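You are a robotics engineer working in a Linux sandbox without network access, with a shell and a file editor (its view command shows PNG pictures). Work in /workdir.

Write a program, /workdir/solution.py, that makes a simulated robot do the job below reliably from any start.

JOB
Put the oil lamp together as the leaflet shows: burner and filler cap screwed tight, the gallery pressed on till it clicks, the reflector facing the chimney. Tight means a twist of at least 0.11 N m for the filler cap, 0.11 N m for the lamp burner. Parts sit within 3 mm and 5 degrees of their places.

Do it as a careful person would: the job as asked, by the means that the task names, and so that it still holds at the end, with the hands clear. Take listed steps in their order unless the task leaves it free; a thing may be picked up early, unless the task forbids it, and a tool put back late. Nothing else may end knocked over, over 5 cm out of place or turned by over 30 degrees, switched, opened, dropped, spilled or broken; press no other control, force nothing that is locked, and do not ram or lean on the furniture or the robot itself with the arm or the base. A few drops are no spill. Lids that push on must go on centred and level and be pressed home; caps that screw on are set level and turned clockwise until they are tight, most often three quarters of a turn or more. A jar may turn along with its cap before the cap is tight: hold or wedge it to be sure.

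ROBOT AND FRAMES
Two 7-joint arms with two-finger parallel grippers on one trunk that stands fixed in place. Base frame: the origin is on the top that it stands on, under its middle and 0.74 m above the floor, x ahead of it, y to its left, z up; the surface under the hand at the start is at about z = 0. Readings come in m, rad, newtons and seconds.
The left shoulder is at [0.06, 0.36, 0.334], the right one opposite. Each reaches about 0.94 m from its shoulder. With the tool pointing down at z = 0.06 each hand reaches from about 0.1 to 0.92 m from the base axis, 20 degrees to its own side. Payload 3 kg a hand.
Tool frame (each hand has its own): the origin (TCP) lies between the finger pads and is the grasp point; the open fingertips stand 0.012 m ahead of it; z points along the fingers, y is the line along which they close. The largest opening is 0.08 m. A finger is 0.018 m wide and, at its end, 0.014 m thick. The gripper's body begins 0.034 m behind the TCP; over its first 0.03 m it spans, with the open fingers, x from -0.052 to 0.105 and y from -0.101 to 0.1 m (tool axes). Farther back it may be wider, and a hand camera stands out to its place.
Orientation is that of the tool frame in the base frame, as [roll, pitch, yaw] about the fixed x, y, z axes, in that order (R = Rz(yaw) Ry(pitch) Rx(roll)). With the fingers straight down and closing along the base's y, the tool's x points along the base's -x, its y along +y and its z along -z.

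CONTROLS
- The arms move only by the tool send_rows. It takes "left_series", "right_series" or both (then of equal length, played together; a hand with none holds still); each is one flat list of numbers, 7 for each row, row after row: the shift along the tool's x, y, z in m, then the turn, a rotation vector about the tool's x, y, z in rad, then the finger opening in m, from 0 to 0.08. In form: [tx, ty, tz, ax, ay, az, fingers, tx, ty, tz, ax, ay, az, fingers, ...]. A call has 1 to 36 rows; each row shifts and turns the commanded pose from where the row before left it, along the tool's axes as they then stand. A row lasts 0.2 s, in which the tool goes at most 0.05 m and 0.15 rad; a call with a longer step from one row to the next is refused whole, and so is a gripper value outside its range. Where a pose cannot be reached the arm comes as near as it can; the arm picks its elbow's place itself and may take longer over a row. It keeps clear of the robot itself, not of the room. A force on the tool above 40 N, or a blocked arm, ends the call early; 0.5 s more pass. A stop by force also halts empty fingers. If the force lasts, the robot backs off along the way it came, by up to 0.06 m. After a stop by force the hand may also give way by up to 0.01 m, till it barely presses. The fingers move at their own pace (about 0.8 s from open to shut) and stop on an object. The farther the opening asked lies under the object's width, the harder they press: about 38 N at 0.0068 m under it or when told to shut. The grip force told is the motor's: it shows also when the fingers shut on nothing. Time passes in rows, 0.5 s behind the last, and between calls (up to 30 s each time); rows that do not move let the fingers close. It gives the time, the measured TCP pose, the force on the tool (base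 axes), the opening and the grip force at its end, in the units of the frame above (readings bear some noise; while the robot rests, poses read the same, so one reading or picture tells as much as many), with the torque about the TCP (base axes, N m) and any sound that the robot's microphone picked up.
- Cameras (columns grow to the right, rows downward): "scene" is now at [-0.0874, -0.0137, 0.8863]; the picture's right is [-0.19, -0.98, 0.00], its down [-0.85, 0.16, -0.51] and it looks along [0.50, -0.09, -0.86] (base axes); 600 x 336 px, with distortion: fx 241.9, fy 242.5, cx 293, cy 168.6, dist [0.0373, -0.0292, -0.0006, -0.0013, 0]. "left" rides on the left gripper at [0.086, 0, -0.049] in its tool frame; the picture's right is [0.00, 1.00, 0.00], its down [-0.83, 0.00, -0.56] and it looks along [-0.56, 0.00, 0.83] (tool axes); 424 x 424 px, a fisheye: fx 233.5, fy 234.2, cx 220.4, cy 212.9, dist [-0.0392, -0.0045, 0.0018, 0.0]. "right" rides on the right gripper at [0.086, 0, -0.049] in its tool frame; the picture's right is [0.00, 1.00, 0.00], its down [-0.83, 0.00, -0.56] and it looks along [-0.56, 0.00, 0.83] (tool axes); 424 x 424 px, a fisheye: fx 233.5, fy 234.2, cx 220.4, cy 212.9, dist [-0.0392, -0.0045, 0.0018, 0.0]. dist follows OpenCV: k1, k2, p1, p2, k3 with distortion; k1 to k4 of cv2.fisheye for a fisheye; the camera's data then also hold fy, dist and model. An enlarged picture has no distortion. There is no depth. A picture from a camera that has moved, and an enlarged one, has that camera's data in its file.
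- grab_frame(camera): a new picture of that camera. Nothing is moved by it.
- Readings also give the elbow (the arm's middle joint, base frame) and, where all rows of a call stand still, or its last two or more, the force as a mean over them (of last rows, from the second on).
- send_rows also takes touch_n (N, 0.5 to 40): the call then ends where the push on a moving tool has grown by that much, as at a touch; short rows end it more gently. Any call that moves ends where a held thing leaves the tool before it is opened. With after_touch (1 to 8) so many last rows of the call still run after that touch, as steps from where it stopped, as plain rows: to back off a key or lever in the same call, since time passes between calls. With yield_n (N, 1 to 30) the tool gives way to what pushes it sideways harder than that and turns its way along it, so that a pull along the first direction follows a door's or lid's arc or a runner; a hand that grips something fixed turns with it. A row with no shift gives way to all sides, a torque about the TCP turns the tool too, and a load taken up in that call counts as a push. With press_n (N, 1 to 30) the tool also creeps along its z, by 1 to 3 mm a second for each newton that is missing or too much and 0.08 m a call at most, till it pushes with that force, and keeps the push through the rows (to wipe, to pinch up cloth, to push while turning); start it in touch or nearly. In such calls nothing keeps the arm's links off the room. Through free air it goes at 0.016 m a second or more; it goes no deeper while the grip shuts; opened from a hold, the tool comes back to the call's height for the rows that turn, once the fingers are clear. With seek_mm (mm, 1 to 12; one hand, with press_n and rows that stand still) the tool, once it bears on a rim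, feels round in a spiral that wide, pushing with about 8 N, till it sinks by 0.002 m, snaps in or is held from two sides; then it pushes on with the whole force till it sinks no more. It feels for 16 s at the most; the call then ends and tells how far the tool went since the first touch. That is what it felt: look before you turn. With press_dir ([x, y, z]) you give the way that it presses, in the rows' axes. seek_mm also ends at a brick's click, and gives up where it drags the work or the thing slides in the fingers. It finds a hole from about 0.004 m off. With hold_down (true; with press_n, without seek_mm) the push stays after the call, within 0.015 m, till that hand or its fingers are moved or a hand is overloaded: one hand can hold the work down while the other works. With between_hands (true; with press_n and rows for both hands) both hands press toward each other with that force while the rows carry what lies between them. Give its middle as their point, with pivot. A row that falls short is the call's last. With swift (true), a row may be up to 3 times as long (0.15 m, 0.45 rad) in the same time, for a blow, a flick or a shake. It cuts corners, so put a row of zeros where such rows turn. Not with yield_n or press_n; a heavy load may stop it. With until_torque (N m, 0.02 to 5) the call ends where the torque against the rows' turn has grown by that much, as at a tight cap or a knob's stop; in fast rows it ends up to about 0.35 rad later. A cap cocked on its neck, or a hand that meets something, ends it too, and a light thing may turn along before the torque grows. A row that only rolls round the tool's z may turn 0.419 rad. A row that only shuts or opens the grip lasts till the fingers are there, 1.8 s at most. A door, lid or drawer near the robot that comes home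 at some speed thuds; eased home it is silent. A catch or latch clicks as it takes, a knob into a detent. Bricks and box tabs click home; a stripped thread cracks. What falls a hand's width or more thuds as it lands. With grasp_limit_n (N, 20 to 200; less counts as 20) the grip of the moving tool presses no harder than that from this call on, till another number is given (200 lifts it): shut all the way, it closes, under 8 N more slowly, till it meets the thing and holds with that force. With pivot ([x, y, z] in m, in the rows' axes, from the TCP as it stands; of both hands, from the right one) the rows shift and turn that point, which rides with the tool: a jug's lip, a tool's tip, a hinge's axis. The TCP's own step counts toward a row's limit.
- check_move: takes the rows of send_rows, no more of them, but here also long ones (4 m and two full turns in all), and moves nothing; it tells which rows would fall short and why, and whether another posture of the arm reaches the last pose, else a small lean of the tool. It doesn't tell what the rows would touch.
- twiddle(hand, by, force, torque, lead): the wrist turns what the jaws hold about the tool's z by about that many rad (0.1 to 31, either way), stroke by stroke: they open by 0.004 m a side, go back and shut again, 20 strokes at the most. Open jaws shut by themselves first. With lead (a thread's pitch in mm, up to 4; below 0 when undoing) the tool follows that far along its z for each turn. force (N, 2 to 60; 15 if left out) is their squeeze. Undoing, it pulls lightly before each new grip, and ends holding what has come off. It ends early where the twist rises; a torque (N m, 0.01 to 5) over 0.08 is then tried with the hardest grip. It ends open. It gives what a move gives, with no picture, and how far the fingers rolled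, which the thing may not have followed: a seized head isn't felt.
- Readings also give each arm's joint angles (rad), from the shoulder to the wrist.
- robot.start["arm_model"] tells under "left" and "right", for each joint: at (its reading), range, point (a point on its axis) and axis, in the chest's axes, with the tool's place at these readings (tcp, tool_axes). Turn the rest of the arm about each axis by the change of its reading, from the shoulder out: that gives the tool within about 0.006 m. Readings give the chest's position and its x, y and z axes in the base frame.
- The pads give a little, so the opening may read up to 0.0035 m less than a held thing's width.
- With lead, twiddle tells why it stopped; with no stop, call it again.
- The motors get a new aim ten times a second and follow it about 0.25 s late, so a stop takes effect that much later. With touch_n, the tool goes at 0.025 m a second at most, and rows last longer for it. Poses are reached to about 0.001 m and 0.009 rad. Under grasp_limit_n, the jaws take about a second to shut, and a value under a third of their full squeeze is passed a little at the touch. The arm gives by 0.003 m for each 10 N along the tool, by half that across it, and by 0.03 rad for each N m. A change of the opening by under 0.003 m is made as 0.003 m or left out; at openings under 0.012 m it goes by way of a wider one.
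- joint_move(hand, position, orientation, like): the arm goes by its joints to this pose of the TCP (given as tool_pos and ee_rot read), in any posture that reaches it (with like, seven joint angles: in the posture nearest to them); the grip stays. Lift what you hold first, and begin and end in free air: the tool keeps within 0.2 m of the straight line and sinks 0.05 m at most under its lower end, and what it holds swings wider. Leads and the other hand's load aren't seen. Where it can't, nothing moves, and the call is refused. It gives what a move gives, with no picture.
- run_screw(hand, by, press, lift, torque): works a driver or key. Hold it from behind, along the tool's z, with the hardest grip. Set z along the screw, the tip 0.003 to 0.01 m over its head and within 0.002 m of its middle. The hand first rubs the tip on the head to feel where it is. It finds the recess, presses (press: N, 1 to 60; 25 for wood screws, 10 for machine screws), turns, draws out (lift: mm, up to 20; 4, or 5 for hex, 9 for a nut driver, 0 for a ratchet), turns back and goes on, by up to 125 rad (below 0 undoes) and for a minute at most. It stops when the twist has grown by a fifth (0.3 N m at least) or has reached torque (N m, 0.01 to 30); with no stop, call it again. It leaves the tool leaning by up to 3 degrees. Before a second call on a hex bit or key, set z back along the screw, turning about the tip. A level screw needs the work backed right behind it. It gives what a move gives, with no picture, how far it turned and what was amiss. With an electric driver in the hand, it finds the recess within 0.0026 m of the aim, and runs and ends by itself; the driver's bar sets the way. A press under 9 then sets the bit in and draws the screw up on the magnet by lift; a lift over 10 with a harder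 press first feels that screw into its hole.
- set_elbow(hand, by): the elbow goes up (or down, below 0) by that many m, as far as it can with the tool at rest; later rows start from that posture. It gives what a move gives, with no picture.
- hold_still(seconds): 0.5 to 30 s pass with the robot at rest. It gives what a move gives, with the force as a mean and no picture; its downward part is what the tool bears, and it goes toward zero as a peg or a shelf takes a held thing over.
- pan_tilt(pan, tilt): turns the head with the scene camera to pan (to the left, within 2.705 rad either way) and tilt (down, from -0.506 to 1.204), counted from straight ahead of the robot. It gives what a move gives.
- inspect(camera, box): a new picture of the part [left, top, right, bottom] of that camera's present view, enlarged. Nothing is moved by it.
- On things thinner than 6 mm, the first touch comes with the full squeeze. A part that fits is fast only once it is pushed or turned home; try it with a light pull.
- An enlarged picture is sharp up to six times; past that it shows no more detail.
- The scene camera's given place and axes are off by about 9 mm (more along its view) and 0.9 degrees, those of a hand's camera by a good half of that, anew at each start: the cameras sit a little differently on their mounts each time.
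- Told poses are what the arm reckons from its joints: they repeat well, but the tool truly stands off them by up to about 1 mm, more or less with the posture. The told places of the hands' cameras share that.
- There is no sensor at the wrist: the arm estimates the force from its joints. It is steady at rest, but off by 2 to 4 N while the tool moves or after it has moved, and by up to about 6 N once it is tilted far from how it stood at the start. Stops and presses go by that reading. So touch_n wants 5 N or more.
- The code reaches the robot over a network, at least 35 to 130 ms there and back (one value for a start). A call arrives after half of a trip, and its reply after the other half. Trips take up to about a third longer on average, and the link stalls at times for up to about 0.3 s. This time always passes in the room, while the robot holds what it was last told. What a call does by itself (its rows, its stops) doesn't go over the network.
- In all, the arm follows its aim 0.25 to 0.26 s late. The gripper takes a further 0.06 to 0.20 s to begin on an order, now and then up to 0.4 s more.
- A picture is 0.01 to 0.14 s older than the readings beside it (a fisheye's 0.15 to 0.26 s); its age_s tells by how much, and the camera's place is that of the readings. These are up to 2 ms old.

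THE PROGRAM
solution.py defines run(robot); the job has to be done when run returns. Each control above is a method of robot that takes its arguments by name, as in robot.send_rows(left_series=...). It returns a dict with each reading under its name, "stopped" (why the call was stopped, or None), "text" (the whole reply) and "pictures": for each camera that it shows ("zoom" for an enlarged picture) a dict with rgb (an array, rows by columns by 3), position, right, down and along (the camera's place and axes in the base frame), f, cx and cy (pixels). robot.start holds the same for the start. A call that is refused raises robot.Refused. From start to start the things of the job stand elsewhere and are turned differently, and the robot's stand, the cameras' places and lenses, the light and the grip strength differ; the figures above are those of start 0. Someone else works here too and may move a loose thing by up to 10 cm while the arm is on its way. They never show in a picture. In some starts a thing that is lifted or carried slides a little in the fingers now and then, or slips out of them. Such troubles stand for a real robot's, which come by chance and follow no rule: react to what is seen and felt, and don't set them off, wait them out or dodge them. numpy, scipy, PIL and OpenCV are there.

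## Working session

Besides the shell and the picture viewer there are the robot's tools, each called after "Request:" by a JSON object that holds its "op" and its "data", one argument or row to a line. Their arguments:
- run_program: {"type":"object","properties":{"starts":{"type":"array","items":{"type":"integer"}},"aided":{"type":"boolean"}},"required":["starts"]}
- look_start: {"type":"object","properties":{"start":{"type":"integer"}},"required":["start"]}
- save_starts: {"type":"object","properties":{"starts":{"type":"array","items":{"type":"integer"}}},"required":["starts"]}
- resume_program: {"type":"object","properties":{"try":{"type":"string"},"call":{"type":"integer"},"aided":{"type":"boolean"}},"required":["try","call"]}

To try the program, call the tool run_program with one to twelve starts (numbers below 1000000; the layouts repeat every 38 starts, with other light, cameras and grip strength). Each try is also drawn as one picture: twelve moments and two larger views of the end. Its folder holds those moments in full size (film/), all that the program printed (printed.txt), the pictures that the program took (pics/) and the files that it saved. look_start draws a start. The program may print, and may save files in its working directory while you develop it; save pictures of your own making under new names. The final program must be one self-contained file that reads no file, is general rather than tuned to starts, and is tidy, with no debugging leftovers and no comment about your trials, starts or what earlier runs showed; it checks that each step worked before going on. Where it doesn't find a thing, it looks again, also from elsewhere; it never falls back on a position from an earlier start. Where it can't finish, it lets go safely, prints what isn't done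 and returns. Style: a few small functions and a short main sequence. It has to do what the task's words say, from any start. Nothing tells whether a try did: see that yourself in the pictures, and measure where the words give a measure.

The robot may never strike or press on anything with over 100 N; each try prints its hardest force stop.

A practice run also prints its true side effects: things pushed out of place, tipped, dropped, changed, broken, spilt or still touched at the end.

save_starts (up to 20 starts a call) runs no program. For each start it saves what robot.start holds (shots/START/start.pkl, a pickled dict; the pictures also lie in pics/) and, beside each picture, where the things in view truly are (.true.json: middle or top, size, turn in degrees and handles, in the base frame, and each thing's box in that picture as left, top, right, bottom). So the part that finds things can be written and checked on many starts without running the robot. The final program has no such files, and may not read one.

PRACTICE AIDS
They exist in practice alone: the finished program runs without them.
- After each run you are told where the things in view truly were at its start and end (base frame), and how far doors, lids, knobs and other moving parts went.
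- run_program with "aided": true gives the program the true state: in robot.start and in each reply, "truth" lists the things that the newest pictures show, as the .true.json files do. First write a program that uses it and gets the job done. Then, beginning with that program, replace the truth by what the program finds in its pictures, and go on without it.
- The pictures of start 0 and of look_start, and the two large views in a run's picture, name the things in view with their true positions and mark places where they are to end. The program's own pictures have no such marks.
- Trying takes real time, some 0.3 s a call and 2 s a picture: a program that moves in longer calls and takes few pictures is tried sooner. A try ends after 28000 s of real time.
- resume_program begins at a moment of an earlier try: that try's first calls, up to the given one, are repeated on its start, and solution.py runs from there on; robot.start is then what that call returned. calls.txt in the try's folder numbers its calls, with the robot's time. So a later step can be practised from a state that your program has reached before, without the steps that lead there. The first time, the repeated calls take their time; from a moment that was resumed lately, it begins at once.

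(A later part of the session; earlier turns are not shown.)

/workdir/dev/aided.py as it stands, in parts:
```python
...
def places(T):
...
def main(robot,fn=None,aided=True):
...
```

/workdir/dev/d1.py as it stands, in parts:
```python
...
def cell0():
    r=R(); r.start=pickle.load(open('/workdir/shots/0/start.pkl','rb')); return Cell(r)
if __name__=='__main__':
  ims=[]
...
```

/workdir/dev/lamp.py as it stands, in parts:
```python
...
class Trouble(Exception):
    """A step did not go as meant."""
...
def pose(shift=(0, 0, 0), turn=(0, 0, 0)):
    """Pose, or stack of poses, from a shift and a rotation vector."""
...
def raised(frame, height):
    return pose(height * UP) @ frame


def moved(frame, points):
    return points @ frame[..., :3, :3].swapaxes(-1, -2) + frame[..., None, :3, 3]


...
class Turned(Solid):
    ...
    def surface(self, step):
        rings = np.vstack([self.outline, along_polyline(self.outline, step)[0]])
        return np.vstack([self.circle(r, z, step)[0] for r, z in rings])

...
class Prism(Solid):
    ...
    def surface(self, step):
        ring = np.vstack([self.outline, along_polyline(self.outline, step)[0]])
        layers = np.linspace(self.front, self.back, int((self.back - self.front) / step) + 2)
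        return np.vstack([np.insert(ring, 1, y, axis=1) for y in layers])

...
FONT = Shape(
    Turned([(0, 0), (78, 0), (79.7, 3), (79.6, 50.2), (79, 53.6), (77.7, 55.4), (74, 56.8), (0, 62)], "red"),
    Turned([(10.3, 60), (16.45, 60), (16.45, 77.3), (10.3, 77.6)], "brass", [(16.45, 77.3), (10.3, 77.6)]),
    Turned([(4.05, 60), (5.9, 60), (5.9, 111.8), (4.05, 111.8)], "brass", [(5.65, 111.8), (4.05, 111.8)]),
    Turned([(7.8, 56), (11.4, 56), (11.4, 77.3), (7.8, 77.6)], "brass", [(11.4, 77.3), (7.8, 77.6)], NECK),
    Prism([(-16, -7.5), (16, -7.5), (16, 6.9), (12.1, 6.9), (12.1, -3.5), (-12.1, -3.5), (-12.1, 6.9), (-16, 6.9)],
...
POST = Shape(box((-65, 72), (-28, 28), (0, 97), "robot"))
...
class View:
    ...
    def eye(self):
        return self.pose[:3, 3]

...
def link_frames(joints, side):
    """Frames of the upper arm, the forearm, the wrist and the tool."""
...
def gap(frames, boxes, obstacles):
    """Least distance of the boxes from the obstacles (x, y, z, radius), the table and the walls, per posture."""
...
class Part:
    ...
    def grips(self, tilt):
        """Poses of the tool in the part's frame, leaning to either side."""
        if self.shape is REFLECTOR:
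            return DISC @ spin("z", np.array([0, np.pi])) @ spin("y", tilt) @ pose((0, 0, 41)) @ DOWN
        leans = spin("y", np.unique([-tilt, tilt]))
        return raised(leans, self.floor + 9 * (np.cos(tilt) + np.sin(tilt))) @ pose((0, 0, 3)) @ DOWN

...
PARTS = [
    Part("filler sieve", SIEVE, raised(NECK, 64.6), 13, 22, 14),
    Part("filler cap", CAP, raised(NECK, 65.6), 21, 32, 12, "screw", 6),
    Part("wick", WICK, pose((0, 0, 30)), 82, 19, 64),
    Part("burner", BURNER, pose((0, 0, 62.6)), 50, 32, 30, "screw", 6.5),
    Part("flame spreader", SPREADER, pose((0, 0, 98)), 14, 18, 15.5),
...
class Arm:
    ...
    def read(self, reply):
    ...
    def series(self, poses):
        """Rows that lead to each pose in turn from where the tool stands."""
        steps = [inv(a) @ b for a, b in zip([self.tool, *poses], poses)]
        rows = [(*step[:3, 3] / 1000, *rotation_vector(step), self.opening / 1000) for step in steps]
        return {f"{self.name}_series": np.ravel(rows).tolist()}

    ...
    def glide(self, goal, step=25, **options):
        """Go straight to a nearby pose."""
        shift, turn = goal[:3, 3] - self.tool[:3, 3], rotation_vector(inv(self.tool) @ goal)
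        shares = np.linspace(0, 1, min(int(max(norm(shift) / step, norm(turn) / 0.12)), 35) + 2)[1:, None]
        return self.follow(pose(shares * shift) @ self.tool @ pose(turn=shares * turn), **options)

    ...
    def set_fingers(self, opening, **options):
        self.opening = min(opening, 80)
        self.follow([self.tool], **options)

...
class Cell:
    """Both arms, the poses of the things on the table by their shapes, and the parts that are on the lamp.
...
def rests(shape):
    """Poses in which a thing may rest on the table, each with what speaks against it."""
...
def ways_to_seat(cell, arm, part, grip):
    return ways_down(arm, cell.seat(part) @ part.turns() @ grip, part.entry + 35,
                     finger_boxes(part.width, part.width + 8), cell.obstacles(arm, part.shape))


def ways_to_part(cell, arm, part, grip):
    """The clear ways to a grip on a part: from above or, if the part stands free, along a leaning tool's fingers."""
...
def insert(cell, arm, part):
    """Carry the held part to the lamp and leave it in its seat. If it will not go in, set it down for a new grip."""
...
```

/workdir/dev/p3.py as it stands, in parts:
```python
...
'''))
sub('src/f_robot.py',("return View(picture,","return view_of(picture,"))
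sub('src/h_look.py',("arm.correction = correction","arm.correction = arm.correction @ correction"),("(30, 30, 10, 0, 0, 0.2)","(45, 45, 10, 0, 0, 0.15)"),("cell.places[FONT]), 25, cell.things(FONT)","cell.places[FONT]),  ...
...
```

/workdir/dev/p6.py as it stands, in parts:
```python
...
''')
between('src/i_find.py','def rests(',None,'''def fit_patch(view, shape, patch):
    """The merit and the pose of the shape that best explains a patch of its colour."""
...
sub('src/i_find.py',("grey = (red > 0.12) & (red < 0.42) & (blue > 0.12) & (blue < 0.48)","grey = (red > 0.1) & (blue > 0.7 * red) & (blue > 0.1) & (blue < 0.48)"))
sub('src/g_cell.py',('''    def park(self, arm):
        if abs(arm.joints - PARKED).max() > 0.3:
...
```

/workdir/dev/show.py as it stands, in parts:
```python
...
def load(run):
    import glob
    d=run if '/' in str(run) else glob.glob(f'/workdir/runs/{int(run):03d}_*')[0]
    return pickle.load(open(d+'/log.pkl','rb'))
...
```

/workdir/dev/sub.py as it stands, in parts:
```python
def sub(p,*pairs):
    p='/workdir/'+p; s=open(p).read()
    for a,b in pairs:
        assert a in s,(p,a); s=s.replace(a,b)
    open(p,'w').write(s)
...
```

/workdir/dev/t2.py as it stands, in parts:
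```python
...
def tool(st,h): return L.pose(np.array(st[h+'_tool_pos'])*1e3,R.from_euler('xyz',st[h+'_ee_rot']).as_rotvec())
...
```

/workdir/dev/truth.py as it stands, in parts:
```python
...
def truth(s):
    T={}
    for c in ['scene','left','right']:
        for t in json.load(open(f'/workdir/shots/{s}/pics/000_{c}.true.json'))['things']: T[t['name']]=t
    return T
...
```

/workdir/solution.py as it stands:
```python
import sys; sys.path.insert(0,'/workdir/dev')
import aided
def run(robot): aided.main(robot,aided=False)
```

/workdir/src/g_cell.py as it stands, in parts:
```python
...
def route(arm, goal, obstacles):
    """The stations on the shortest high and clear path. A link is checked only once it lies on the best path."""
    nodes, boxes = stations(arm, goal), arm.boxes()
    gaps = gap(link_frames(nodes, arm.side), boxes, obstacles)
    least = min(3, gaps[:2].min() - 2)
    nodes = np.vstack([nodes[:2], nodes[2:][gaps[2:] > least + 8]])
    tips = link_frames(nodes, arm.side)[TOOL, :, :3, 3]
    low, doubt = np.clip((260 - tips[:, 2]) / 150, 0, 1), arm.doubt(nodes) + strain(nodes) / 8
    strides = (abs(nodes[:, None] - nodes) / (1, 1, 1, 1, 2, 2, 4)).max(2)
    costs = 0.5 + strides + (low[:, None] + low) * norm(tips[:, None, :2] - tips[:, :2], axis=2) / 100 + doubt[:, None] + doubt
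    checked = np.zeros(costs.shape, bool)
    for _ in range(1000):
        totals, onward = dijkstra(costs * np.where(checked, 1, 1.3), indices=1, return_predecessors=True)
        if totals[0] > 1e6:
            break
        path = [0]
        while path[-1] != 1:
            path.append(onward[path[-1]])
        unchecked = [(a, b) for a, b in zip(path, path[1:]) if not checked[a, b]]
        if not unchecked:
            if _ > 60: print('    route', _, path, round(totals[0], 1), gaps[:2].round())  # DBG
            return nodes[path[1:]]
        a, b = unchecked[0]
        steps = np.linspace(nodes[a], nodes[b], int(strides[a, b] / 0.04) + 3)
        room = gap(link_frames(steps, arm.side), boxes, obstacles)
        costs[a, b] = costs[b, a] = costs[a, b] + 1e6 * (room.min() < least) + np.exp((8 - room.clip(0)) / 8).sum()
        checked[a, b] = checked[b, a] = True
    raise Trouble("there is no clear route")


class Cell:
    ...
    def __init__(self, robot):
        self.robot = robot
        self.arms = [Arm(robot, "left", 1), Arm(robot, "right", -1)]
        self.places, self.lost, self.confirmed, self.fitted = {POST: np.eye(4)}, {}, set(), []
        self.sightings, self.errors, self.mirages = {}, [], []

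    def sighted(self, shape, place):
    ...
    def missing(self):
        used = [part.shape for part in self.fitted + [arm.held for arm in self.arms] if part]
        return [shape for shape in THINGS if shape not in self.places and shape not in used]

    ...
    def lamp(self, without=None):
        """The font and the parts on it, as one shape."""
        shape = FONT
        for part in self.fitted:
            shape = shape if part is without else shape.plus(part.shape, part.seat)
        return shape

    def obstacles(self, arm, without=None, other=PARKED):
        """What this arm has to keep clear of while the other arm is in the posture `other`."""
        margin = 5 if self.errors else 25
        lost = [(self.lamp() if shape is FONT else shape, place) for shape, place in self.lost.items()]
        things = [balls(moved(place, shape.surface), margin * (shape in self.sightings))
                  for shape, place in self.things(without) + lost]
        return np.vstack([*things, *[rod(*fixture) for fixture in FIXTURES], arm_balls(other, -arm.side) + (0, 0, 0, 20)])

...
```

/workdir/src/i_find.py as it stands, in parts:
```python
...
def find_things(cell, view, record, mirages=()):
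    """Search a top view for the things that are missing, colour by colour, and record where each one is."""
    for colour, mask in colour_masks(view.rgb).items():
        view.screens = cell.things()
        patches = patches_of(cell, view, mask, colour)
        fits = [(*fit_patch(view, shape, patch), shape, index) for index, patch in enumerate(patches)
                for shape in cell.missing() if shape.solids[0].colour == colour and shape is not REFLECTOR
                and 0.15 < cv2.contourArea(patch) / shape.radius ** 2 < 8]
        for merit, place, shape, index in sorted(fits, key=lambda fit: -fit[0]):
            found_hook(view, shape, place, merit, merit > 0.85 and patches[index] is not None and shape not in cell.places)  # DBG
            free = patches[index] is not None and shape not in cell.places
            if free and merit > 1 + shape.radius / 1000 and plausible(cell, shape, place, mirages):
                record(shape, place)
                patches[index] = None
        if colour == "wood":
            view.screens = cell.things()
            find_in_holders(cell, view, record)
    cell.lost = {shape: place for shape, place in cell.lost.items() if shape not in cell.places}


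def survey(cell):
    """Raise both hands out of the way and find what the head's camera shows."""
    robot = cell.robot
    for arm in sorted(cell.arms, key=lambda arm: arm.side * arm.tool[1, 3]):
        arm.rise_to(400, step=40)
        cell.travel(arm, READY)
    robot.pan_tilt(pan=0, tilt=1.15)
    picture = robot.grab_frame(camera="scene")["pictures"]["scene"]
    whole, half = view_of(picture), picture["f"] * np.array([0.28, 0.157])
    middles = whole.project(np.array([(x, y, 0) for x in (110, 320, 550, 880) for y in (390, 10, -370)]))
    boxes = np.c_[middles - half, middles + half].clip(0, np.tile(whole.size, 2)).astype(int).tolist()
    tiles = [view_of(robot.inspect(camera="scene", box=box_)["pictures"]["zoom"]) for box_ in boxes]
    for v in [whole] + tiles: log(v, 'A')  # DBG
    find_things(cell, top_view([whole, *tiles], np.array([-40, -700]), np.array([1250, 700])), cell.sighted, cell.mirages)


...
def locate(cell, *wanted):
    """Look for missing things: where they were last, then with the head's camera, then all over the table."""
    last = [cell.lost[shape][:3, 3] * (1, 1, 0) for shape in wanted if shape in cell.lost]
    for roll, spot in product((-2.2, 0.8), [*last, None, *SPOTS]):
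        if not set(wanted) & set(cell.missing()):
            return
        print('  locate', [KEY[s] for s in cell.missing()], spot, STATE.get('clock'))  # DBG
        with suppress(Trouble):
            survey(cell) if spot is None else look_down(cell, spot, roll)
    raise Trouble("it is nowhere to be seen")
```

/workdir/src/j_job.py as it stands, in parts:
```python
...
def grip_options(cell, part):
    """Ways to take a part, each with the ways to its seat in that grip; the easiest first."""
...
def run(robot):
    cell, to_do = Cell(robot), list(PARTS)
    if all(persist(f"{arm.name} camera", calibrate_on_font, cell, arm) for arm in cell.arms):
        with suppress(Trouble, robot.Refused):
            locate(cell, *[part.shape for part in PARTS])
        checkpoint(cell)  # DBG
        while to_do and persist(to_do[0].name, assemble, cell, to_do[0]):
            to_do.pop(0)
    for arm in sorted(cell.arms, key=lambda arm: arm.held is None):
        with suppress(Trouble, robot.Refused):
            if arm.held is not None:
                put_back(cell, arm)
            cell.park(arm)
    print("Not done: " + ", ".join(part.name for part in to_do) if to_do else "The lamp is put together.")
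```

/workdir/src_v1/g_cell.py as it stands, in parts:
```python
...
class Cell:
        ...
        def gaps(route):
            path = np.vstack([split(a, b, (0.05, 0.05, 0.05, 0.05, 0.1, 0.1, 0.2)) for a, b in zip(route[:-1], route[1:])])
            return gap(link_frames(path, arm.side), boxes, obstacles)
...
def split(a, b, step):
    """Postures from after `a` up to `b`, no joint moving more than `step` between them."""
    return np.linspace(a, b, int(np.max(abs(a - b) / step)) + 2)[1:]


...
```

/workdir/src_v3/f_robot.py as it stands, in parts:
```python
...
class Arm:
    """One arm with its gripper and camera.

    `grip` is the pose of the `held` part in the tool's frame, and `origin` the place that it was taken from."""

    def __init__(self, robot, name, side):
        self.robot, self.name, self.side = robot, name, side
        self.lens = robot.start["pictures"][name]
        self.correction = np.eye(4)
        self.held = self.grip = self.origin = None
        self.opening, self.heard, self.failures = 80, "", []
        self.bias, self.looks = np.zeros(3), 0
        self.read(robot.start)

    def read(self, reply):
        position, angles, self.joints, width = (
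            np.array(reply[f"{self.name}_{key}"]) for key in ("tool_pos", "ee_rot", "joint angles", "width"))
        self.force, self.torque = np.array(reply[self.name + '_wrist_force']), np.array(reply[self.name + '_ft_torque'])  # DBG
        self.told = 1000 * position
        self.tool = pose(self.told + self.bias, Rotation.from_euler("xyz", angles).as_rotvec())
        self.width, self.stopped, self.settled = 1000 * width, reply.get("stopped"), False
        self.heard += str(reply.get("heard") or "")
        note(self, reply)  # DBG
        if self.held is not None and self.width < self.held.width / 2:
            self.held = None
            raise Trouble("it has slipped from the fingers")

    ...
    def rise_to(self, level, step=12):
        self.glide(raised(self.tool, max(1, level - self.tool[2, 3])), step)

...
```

View /workdir/pics/a.png

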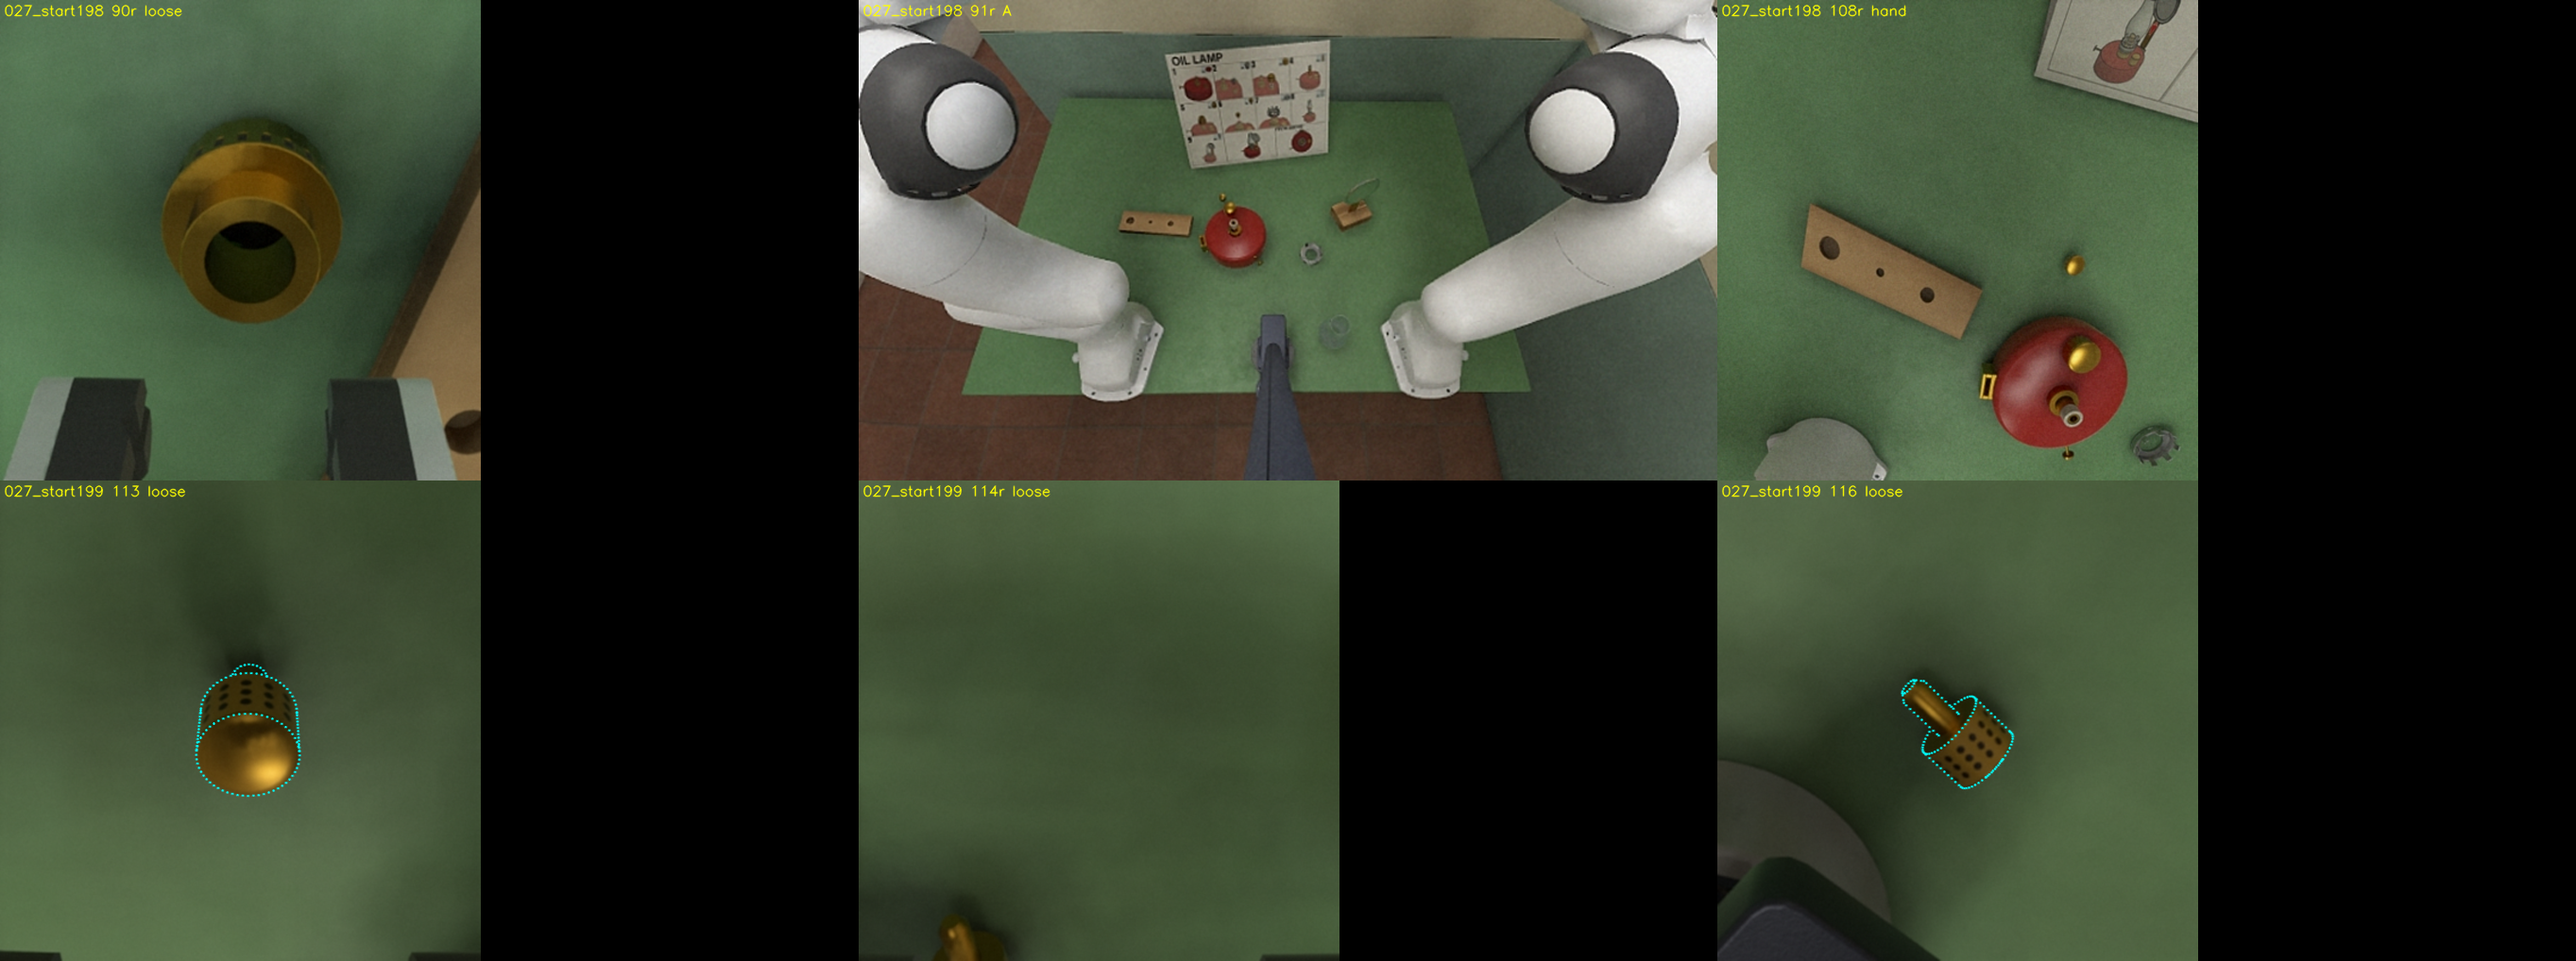

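```bash
cd /workdir && cat > dev/r1.py <<'E'
import sys; sys.path.insert(0,'/workdir/dev')
import aided; from aided import *
MODE=open('/workdir/dev/mode.txt').read().strip()
def body(robot):
    robot.start={**robot.start,'pictures':pickle.load(open('/workdir/shots/0/start.pkl','rb'))['pictures']}
    c=Cell(robot); a=c.arms[1]
    def see(name,cam='right'):
        r=robot.grab_frame(camera=cam); t=[t for t in r['truth'] if t['name']==name]
        print('see:',cam,r['clock'],a.tool[:3,3].round(),round(a.width,1),t and (t[0]['centre'],t[0]['foot_top_z']),r.get('heard'))
    if a.tool[1,3]>200:
        a.opening=54; see('lamp burner'); a.set_fingers(0,grasp_limit_n=30)
        if MODE=='pos': a.set_fingers(a.width-3)
        r=robot.hold_still(seconds=.5); print('force:',r['right_grasp_force'],r['right_width'])
        r=robot.send_rows(**a.series([raised(a.tool,z) for z in (20,40,60)])); a.read(r); print('lift:',r['stopped'],r['right_grasp_force'],r['right_width'])
        for k in range(7): see('lamp burner','right' if k<3 else 'scene'); a.read(robot.hold_still(seconds=.5))
    else:
        a.opening=40; see('flame spreader'); goal=pose((139.79,58.07,15.5+9-3-.13))@(a.tool-pose(a.tool[:3,3])+np.eye(4))
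        a.glide(raised(goal,27),step=9); see('flame spreader'); print('arr:',a.glide(goal,step=4,touch_n=10)); see('flame spreader')
        a.set_fingers(0,grasp_limit_n=30); see('flame spreader'); a.read(robot.hold_still(seconds=1)); see('flame spreader')
def run(robot): aided.main(robot,body,aided=False); print(open('out.txt').read())
E
echo shut > dev/mode.txt; cp dev/r1.py solution.py
```

```text
(no output)
```

Request:
{"op": "resume_program", "data": {
  "try": "027_start198",
  "call": 281,
  "aided": true
}}

```text
start 198: the program ran to its end; ended at 461 s after 1 calls; force stops 0; side effects: none; picture: runs/028_start198/film.png
truly, at the start (base frame, m): oil lamp font middle [0.287, 0.102, 0.056], turned 14.0 degrees; filler sieve middle [0.414, 0.263, 0.011], turned 88.0 degrees; round wick middle [0.35, 0.39, 0.045], turned -94.0 degrees; flame spreader middle [0.425, 0.143, 0.014], turned -78.0 degrees; glass chimney middle [0.042, -0.138, 0.075], turned 99.0 degrees; lamp reflector middle [0.374, -0.22, 0.097], turned -66.0 degrees; filler cap middle [0.292, 0.496, 0.013], turned 123.0 degrees; lamp burner middle [0.261, 0.332, 0.022], turned 43.0 degrees; chimney gallery middle [0.257, -0.103, 0.013], turned -61.0 degrees; lamp leaflet middle [0.663, 0.052, 0.133], turned -81.0 degrees; lamp parts rack middle [0.345, 0.32, 0.008], turned -94.0 degrees; slotted block middle [0.377, -0.218, 0.018], turned -66.0 degrees
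truly, at the end (base frame, m): oil lamp font middle [0.287, 0.102, 0.056], turned 14.0 degrees; filler sieve middle [0.354, 0.111, 0.076], turned -41.0 degrees; round wick middle [0.298, 0.097, 0.071], turned 88.0 degrees; flame spreader middle [0.425, 0.143, 0.014], turned -78.0 degrees; glass chimney middle [0.042, -0.138, 0.075], turned 99.0 degrees; lamp reflector middle [0.374, -0.22, 0.097], turned -66.0 degrees; filler cap middle [0.354, 0.112, 0.079], turned 75.0 degrees; lamp burner middle [0.261, 0.332, 0.022], turned 43.0 degrees; chimney gallery middle [0.257, -0.103, 0.013], turned -61.0 degrees; lamp parts rack middle [0.346, 0.32, 0.008], turned -94.0 degrees
    try: (fn or L.run)(Counter(robot))
KeyError: 'clock'
real 1 cpu 1 calls 1
Traceback (most recent call last):
  File "/workdir/dev/aided.py", line 91, in main
    try: (fn or L.run)(Counter(robot))
         ~~~~~~~~~~~~~^^^^^^^^^^^^^^^^
  File "solution.py", line 11, in body
    a.opening=54; see('lamp burner'); a.set_fingers(0,grasp_limit_n=30)
                  ~~~^^^^^^^^^^^^^^^
  File "solution.py", line 9, in see
    print('see:',cam,r['clock'],a.tool[:3,3].round(),round(a.width,1),t and (t[0]['centre'],t[0]['foot_top_z']),r.get('heard'))
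                     ~^^^^^^^^^
KeyError: 'clock'
```

Request:
{"op": "resume_program", "data": {
  "try": "027_start199",
  "call": 340,
  "aided": true
}}

```text
start 199: the program ran to its end; ended at 518 s after 1 calls; force stops 0; side effects: none; picture: runs/029_start199/film.png
truly, at the start (base frame, m): oil lamp font middle [0.351, -0.09, 0.056], turned -86.0 degrees; filler sieve middle [0.23, 0.059, 0.011], turned 159.0 degrees; round wick middle [0.462, 0.228, 0.045], turned -107.0 degrees; flame spreader middle [0.141, 0.058, 0.014], turned 64.0 degrees; glass chimney middle [0.239, -0.325, 0.075], turned 118.0 degrees; lamp reflector middle [0.434, -0.37, 0.097], turned -108.0 degrees; filler cap middle [0.498, -0.176, 0.013], turned 29.0 degrees; lamp burner middle [0.282, 0.166, 0.022], turned 150.0 degrees; chimney gallery middle [0.18, -0.097, 0.013], turned -99.0 degrees; lamp leaflet middle [0.652, -0.04, 0.133], turned -85.0 degrees; lamp parts rack middle [0.441, 0.161, 0.008], turned -107.0 degrees; slotted block middle [0.437, -0.371, 0.018], turned -108.0 degrees
truly, at the end (base frame, m): oil lamp font middle [0.351, -0.09, 0.056], turned -86.0 degrees; round wick middle [0.345, -0.101, 0.071], turned -136.0 degrees; flame spreader middle [0.141, 0.058, 0.014], turned 64.0 degrees; glass chimney middle [0.239, -0.325, 0.075], turned 118.0 degrees; lamp reflector middle [0.434, -0.37, 0.097], turned -108.0 degrees; filler cap middle [0.348, -0.158, 0.079], turned -95.0 degrees; lamp burner middle [0.345, -0.1, 0.085], turned 94.0 degrees; chimney gallery middle [0.18, -0.097, 0.013], turned -99.0 degrees; lamp parts rack middle [0.441, 0.161, 0.008], turned -107.0 degrees
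    try: (fn or L.run)(Counter(robot))
KeyError: 'clock'
real 2 cpu 1 calls 1
Traceback (most recent call last):
  File "/workdir/dev/aided.py", line 91, in main
    try: (fn or L.run)(Counter(robot))
         ~~~~~~~~~~~~~^^^^^^^^^^^^^^^^
  File "solution.py", line 17, in body
    a.opening=40; see('flame spreader'); goal=pose((139.79,58.07,15.5+9-3-.13))@(a.tool-pose(a.tool[:3,3])+np.eye(4))
                  ~~~^^^^^^^^^^^^^^^^^^
  File "solution.py", line 9, in see
    print('see:',cam,r['clock'],a.tool[:3,3].round(),round(a.width,1),t and (t[0]['centre'],t[0]['foot_top_z']),r.get('heard'))
                     ~^^^^^^^^^
KeyError: 'clock'
```

```bash
cd /workdir && sed -i "s/cam,r\['clock'\]/cam,STATE.get('clock')/; s/; print(open('out.txt').read())//; s/a.read(r); print('lift:',r\['stopped'\]/a.read(r); print('lift:',str(r['stopped'])[:60]/" dev/r1.py && cp dev/r1.py solution.py
```

```text
(no output)
```

Request:
{"op": "resume_program", "data": {
  "try": "027_start198",
  "call": 281,
  "aided": true
}}

```text
start 198: the program ran to its end; ended at 472 s after 18 calls; force stops 0; side effects: none; picture: runs/030_start198/film.png
truly, at the start (base frame, m): oil lamp font middle [0.287, 0.102, 0.056], turned 14.0 degrees; filler sieve middle [0.414, 0.263, 0.011], turned 88.0 degrees; round wick middle [0.35, 0.39, 0.045], turned -94.0 degrees; flame spreader middle [0.425, 0.143, 0.014], turned -78.0 degrees; glass chimney middle [0.042, -0.138, 0.075], turned 99.0 degrees; lamp reflector middle [0.374, -0.22, 0.097], turned -66.0 degrees; filler cap middle [0.292, 0.496, 0.013], turned 123.0 degrees; lamp burner middle [0.261, 0.332, 0.022], turned 43.0 degrees; chimney gallery middle [0.257, -0.103, 0.013], turned -61.0 degrees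; lamp leaflet middle [0.663, 0.052, 0.133], turned -81.0 degrees; lamp parts rack middle [0.345, 0.32, 0.008], turned -94.0 degrees; slotted block middle [0.377, -0.218, 0.018], turned -66.0 degrees
truly, at the end (base frame, m): oil lamp font middle [0.287, 0.102, 0.056], turned 14.0 degrees; round wick middle [0.298, 0.097, 0.071], turned 88.0 degrees; flame spreader middle [0.425, 0.143, 0.014], turned -78.0 degrees; glass chimney middle [0.042, -0.138, 0.075], turned 99.0 degrees; lamp reflector middle [0.374, -0.22, 0.097], turned -66.0 degrees; lamp burner middle [0.252, 0.334, 0.022], turned 38.0 degrees; chimney gallery middle [0.257, -0.103, 0.013], turned -61.0 degrees; lamp parts rack middle [0.346, 0.32, 0.008], turned -94.0 degrees
see: right 460.4 [262. 332.  44.] 54.2 ([0.261, 0.332, 0.022], [0.0, 0.044]) None
force: 27.1 0.0316
lift: stopped in row 3 (right hand): the held thing left the tool; 22.0 0.0
  ! MOVED 5 lamp burner [0.261, 0.332, 0.022] [0.252, 0.334, 0.022] 43.0 38.0
see: right 463.8 [261. 332. 103.] 0.0 ([0.252, 0.334, 0.022], [0.0, 0.044]) None
see: right 465.0 [261. 332. 103.] 0.0 ([0.252, 0.334, 0.022], [0.0, 0.044]) None
see: right 466.1 [261. 332. 103.] 0.0 ([0.252, 0.334, 0.022], [0.0, 0.044]) None
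see: scene 467.3 [261. 332. 103.] 0.0 ([0.252, 0.334, 0.022], [0.0, 0.044]) None
see: scene 468.6 [261. 332. 103.] 0.0 ([0.252, 0.334, 0.022], [0.0, 0.044]) None
see: scene 469.7 [261. 332. 103.] 0.0 ([0.252, 0.334, 0.022], [0.0, 0.044]) None
see: scene 470.9 [261. 332. 103.] 0.0 ([0.252, 0.334, 0.022], [0.0, 0.044]) None
real 37 cpu 0 calls 18
```

Request:
{"op": "resume_program", "data": {
  "try": "027_start199",
  "call": 340,
  "aided": true
}}

```text
start 199: the program ran to its end; ended at 524 s after 9 calls; force stops 0; side effects: none; picture: runs/031_start199/film.png
truly, at the start (base frame, m): oil lamp font middle [0.351, -0.09, 0.056], turned -86.0 degrees; filler sieve middle [0.23, 0.059, 0.011], turned 159.0 degrees; round wick middle [0.462, 0.228, 0.045], turned -107.0 degrees; flame spreader middle [0.141, 0.058, 0.014], turned 64.0 degrees; glass chimney middle [0.239, -0.325, 0.075], turned 118.0 degrees; lamp reflector middle [0.434, -0.37, 0.097], turned -108.0 degrees; filler cap middle [0.498, -0.176, 0.013], turned 29.0 degrees; lamp burner middle [0.282, 0.166, 0.022], turned 150.0 degrees; chimney gallery middle [0.18, -0.097, 0.013], turned -99.0 degrees; lamp leaflet middle [0.652, -0.04, 0.133], turned -85.0 degrees; lamp parts rack middle [0.441, 0.161, 0.008], turned -107.0 degrees; slotted block middle [0.437, -0.371, 0.018], turned -108.0 degrees
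truly, at the end (base frame, m): oil lamp font middle [0.351, -0.09, 0.056], turned -86.0 degrees; flame spreader middle [0.089, -0.008, 0.009], turned 175.0 degrees; glass chimney middle [0.239, -0.325, 0.075], turned 118.0 degrees; lamp reflector middle [0.434, -0.37, 0.097], turned -108.0 degrees; filler cap middle [0.348, -0.158, 0.079], turned -95.0 degrees; lamp burner middle [0.345, -0.1, 0.085], turned 94.0 degrees; chimney gallery middle [0.18, -0.097, 0.013], turned -99.0 degrees; lamp parts rack middle [0.441, 0.161, 0.008], turned -107.0 degrees
see: right 517.5 [143.  58.  88.] 41.4 ([0.141, 0.058, 0.014], [0.0, 0.028]) None
see: right 519.0 [140.  58.  48.] 41.4 ([0.089, -0.008, 0.009], [-0.004, 0.022]) None
arr: True
see: right 521.0 [140.  58.  21.] 41.4 ([0.089, -0.008, 0.009], [-0.004, 0.022]) None
see: right 522.2 [140.  58.  21.] 0.0 ([0.089, -0.008, 0.009], [-0.004, 0.022]) None
see: right 523.9 [139.  58.  20.] 0.0 ([0.089, -0.008, 0.009], [-0.004, 0.022]) None
real 18 cpu 0 calls 9
```

```bash
cd /workdir/dev && cat > /tmp/e.py <<'E'
from sub import *
sub('src/f_robot.py',
('''    `grip` is the pose of the `held` part in the tool's frame, and `origin` the place that it was taken from."""

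    def __init__(self, robot, name, side):
        self.robot, self.name, self.side = robot, name, side
''','''    `grip` is the pose of the `held` part in the tool's frame, and `origin` the place that it was taken from.
    Where a part slips out is noted in `lost`."""

    def __init__(self, robot, name, side, lost):
        self.robot, self.name, self.side, self.lost = robot, name, side, lost
'''),
('''            self.held = None
            raise Trouble("it has slipped''','''            place = self.tool @ self.grip
            self.lost[self.held.shape], self.held = raised(place, -place[2, 3]), None
            raise Trouble("it has slipped'''))
sub('src/g_cell.py',
('''    gaps = gap(link_frames(nodes, arm.side), boxes, obstacles)
    least = min(3, gaps[:2].min() - 2)
    nodes = np.vstack([nodes[:2], nodes[2:][gaps[2:] > least + 8]])
''','''    gaps = gap(link_frames(nodes, arm.side), boxes, obstacles)
    nodes = np.vstack([nodes[:2], nodes[2:][gaps[2:] > 8]])
'''),
('''        costs[a, b] = costs[b, a] = costs[a, b] + 1e6 * (room.min() < least) + np.exp((8 - room.clip(0)) / 8).sum()
''','''        needed = (gaps[:2] - 2 + 15 * abs(steps[:, None] - nodes[:2]).max(2)).min(1).clip(max=3)
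        costs[a, b] = costs[b, a] = costs[a, b] + 1e6 * (room < needed).any() + np.exp((8 - room.clip(0)) / 8).sum()
'''),
('''        self.arms = [Arm(robot, "left", 1), Arm(robot, "right", -1)]
        self.places, self.lost, self.confirmed, self.fitted = {POST: np.eye(4)}, {}, set(), []
''','''        self.places, self.lost, self.confirmed, self.fitted = {POST: np.eye(4)}, {}, set(), []
        self.arms = [Arm(robot, "left", 1, self.lost), Arm(robot, "right", -1, self.lost)]
'''),
('''        lost = [(self.lamp() if shape is FONT else shape, place) for shape, place in self.lost.items()]
''','''        lost = [(self.lamp() if shape is FONT else shape, self.lost[shape]) for shape in self.missing() if shape in self.lost]
'''))
sub('src/i_find.py',
('''    cell.lost = {shape: place for shape, place in cell.lost.items() if shape not in cell.places}
''',''),
('''    """Raise both hands out of the way and''','''    """Move both hands out of the way and'''),
('''        arm.rise_to(400, step=40)
''',''),
('''for shape in wanted if shape in cell.lost]''','''for shape in cell.missing() if shape in wanted and shape in cell.lost]'''))
sub('src/j_job.py',
('''    cell, to_do = Cell(robot), list(PARTS)
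''','''    cell, to_do = Cell(robot), list(PARTS)
    for arm in cell.arms:
        arm.rise_to(400, step=40)
'''))
E
PYTHONPATH=.:$PYTHONPATH python3 /tmp/e.py; python3 build.py; cat t7.py; cat > t9.py <<'E'
import sys,time; from viz import *
import aided,truth,d1; from lamp import *
def scene(s,rng,name):
    c=d1.cell0(); c.errors=[1]; c.places.update(aided.places(truth.truth(s))); P={p.name:p for p in PARTS}; part=P[name]
    for p in PARTS[:PARTS.index(part)]: c.fitted.append(p); c.places.pop(p.shape,None)
    if part.shape not in c.places: return None,None
    o=c.places.pop(part.shape)[:3,3]*(1,1,0); ob=c.obstacles(c.arms[0]); ly=[p for p,d in rests(part.shape) if p[2,2]<.9]
    for _ in range(100):
        a=rng.random()*7; T=pose(o+rng.uniform(20,90)*np.array([np.cos(a),np.sin(a),0]))@ly[rng.integers(len(ly))]
        if (cdist(moved(T,part.shape.surface[::3]),ob[:,:3])-ob[:,3]).min()>4: c.places[part.shape]=T; return c,part
    return None,None
if __name__=='__main__':
  for name in sys.argv[1].split(','):
    rng=np.random.default_rng(0); bad=[];n=0;t=time.time()
    for s in range(38):
        c,part=scene(s,rng,name)
        if c is None: continue
        n+=1; o=next(grip_options(c,part),None)
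        if o is None: bad.append((s,c.places[part.shape][:2,3].round().tolist()))
    print(name,len(bad),'of',n,bad,round(time.time()-t),flush=True)
E
(timeout 550 python3 t9.py "flame spreader,filler cap" & timeout 550 python3 t9.py "filler sieve,burner"; wait)
```

```text
unused [] undefined [] lines 1449 long [133, 718, 753, 796, 831, 1001, 1313]
"""offline planner check"""
import aided,truth,sys,time,pickle
from aided import *
class R:
    class Refused(Exception): pass
for s in eval(sys.argv[1]):
    r=R(); r.start=pickle.load(open(f'/workdir/shots/{s}/start.pkl','rb')); c=Cell(r); W=places(truth.truth(s)); t=time.time()
    for sh,p in W.items(): c.sighted(sh,p)
    c.measured(FONT,W[FONT]); out=[]
    for p in PARTS:
        if p.shape in c.places:
            try:
                w,puts=next(grip_options(c,p)); a=w.arm; put=puts[0]; out.append(f"{a.name[0]}{np.arccos(min(1,-w.tool[2,2])):.1f}{'s'*int(w.lift[:2].any())}/{w.cost:.1f}/{put.cost:.1f}"); a.tool=put.tool
            except StopIteration: out.append('FAIL '+p.name)
        c.places.pop(p.shape,0); c.sightings.pop(p.shape,0); c.fitted.append(p)
        if p.fastening=='screw':
            try: w,arc=choose_arc(c,p); out.append(f"[{w.arm.name[0]}{arc:.1f}]")
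            except Trouble: out.append('FAILARC')
    print(s,*out,round(time.time()-t),flush=True)
flame spreader 29 of 36 [(0, [288.0, -25.0]), (2, [222.0, 181.0]), (4, [419.0, 67.0]), (5, [312.0, 325.0]), (7, [213.0, 282.0]), (9, [130.0, -4.0]), (10, [119.0, 25.0]), (11, [450.0, -4.0]), (12, [224.0, 32.0]), (14, [461.0, 36.0]), (15, [234.0, 422.0]), (16, [433.0, 412.0]), (17, [594.0, 394.0]), (18, [355.0, 266.0]), (19, [454.0, 84.0]), (20, [397.0, -114.0]), (21, [240.0, 98.0]), (22, [324.0, 460.0]), (25, [380.0, 43.0]), (26, [282.0, 377.0]), (27, [374.0, -243.0]), (28, [590.0, 382.0]), (29, [195.0, 69.0]), (30, [371.0, 446.0]), (32, [249.0, 248.0]), (33, [467.0, -28.0]), (34, [476.0, 355.0]), (35, [299.0, 179.0]), (37, [434.0, 253.0])] 22
filler sieve 24 of 36 [(0, [320.0, 302.0]), (1, [354.0, 362.0]), (3, [78.0, 202.0]), (4, [268.0, 67.0]), (5, [556.0, 114.0]), (6, [508.0, 309.0]), (8, [442.0, 269.0]), (10, [-18.0, 238.0]), (11, [82.0, 155.0]), (12, [181.0, 218.0]), (13, [480.0, 242.0]), (15, [489.0, 300.0]), (20, [494.0, -64.0]), (22, [547.0, 113.0]), (23, [138.0, 9.0]), (25, [388.0, 22.0]), (26, [166.0, 326.0]), (27, [60.0, 106.0]), (28, [234.0, 392.0]), (30, [230.0, 245.0]), (31, [635.0, 249.0]), (32, [402.0, 205.0]), (34, [114.0, 147.0]), (35, [357.0, 149.0])] 37
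filler cap 22 of 38 [(2, [664.0, 166.0]), (4, [492.0, -61.0]), (6, [158.0, -18.0]), (7, [439.0, 204.0]), (8, [320.0, 502.0]), (9, [487.0, -238.0]), (10, [13.0, 103.0]), (12, [388.0, 38.0]), (14, [82.0, -73.0]), (16, [3.0, 136.0]), (18, [530.0, 203.0]), (20, [388.0, 137.0]), (21, [605.0, 376.0]), (22, [116.0, 80.0]), (24, [33.0, 100.0]), (25, [92.0, 167.0]), (26, [426.0, 50.0]), (28, [75.0, 88.0]), (31, [298.0, 37.0]), (32, [155.0, 174.0]), (34, [246.0, -107.0]), (37, [399.0, 156.0])] 31
burner 32 of 38 [(1, [393.0, 461.0]), (3, [18.0, 171.0]), (5, [209.0, 162.0]), (6, [236.0, 130.0]), (8, [230.0, 377.0]), (9, [326.0, 177.0]), (10, [368.0, 328.0]), (11, [430.0, 325.0]), (12, [145.0, 158.0]), (13, [333.0, 508.0]), (14, [267.0, 140.0]), (15, [269.0, 343.0]), (16, [505.0, 314.0]), (17, [431.0, 495.0]), (18, [231.0, 218.0]), (19, [78.0, 174.0]), (20, [346.0, -88.0]), (21, [256.0, 233.0]), (22, [126.0, 50.0]), (23, [527.0, 125.0]), (24, [263.0, 316.0]), (25, [372.0, 179.0]), (26, [283.0, 454.0]), (27, [539.0, 125.0]), (28, [212.0, 346.0]), (29, [384.0, 65.0]), (31, [586.0, 251.0]), (32, [147.0, 81.0]), (33, [216.0, 222.0]), (35, [438.0, 347.0]), (36, [172.0, 435.0]), (37, [183.0, 226.0])] 23
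```

```bash
cd /workdir/dev && cat > t10.py <<'E'
from t9 import *
for name in ('filler sieve','filler cap','burner','flame spreader','wick','chimney'):
    part={p.name:p for p in PARTS}[name]
    print(name,sorted({(round(float(np.arccos(p[2,2])),2),round(float(p[2,3]),1)) for p,d in rests(part.shape)}))
    rng=np.random.default_rng(0)
    for s in range(4):
        c,part=scene(s,rng,name)
        if c is None: continue
        print('  ',s,round(np.arccos(c.places[part.shape][2,2]),2),[(t,sum(len(ways_to_part(c,a,part,g)) for a in c.arms for g in part.grips(t)),sum(len(ways_to_seat(c,a,part,g)) for a in c.arms for g in part.grips(t))) for t in (.6,.8,.95,1.1)])
E
timeout 550 python3 t10.py
```

```text
filler sieve [(0.0, 0.0), (1.25, 6.1), (1.57, 10.7), (1.57, 10.8)]
   0 1.57 [(0.6, 0, 74), (0.8, 0, 51), (0.95, 0, 49), (1.1, 0, 48)]
   1 1.57 [(0.6, 0, 106), (0.8, 0, 89), (0.95, 0, 79), (1.1, 0, 62)]
   2 1.25 [(0.6, 2, 97), (0.8, 4, 64), (0.95, 2, 61), (1.1, 3, 39)]
   3 1.25 [(0.6, 0, 97), (0.8, 0, 89), (0.95, 0, 64), (1.1, 0, 34)]
filler cap [(0.0, 0.0), (1.57, 15.9)]
   0 1.57 [(0.6, 0, 72), (0.8, 2, 50), (0.95, 2, 50), (1.1, 2, 46)]
   1 1.57 [(0.6, 0, 99), (0.8, 0, 88), (0.95, 2, 76), (1.1, 2, 65)]
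   2 1.57 [(0.6, 0, 92), (0.8, 0, 61), (0.95, 0, 60), (1.1, 0, 40)]
   3 1.57 [(0.6, 0, 102), (0.8, 2, 84), (0.95, 1, 66), (1.1, 2, 36)]
burner [(0.0, 0.0), (1.57, 22.8), (1.57, 22.9), (1.94, 30.7)]
   0 1.57 [(0.6, 0, 123), (0.8, 2, 106), (0.95, 6, 53), (1.1, 12, 19)]
   1 1.94 [(0.6, 0, 153), (0.8, 0, 150), (0.95, 0, 110), (1.1, 1, 54)]
   2 1.57 [(0.6, 0, 159), (0.8, 0, 153), (0.95, 1, 111), (1.1, 2, 49)]
   3 1.94 [(0.6, 0, 154), (0.8, 0, 157), (0.95, 0, 108), (1.1, 0, 58)]
flame spreader [(0.0, 0.0), (1.14, 2.4), (1.57, 9.0)]
   0 1.14 [(0.6, 0, 134), (0.8, 0, 120), (0.95, 0, 104), (1.1, 0, 53)]
   1 1.14 [(0.6, 1, 170), (0.8, 4, 166), (0.95, 1, 167), (1.1, 1, 129)]
   2 1.57 [(0.6, 0, 170), (0.8, 0, 164), (0.95, 0, 164), (1.1, 0, 115)]
wick [(0.0, 0.0), (1.57, 9.5), (1.57, 9.6)]
   0 1.57 [(0.6, 0, 108), (0.8, 0, 103), (0.95, 0, 46), (1.1, 0, 21)]
   1 1.57 [(0.6, 0, 138), (0.8, 0, 150), (0.95, 0, 119), (1.1, 0, 64)]
   2 1.57 [(0.6, 0, 140), (0.8, 0, 146), (0.95, 0, 106), (1.1, 0, 56)]
   3 1.57 [(0.6, 0, 147), (0.8, 0, 155), (0.95, 0, 106), (1.1, 0, 62)]
chimney [(0.0, 0.0), (1.39, 24.1), (1.57, 34.4), (1.73, 45.1)]
   0 1.57 [(0.6, 3, 124), (0.8, 3, 115), (0.95, 4, 113), (1.1, 6, 103)]
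   1 1.57 [(0.6, 0, 172), (0.8, 0, 172), (0.95, 0, 176), (1.1, 4, 172)]
   2 1.39 [(0.6, 3, 178), (0.8, 6, 164), (0.95, 6, 156), (1.1, 6, 156)]
   3 1.73 [(0.6, 0, 179), (0.8, 0, 174), (0.95, 0, 174), (1.1, 0, 173)]
```

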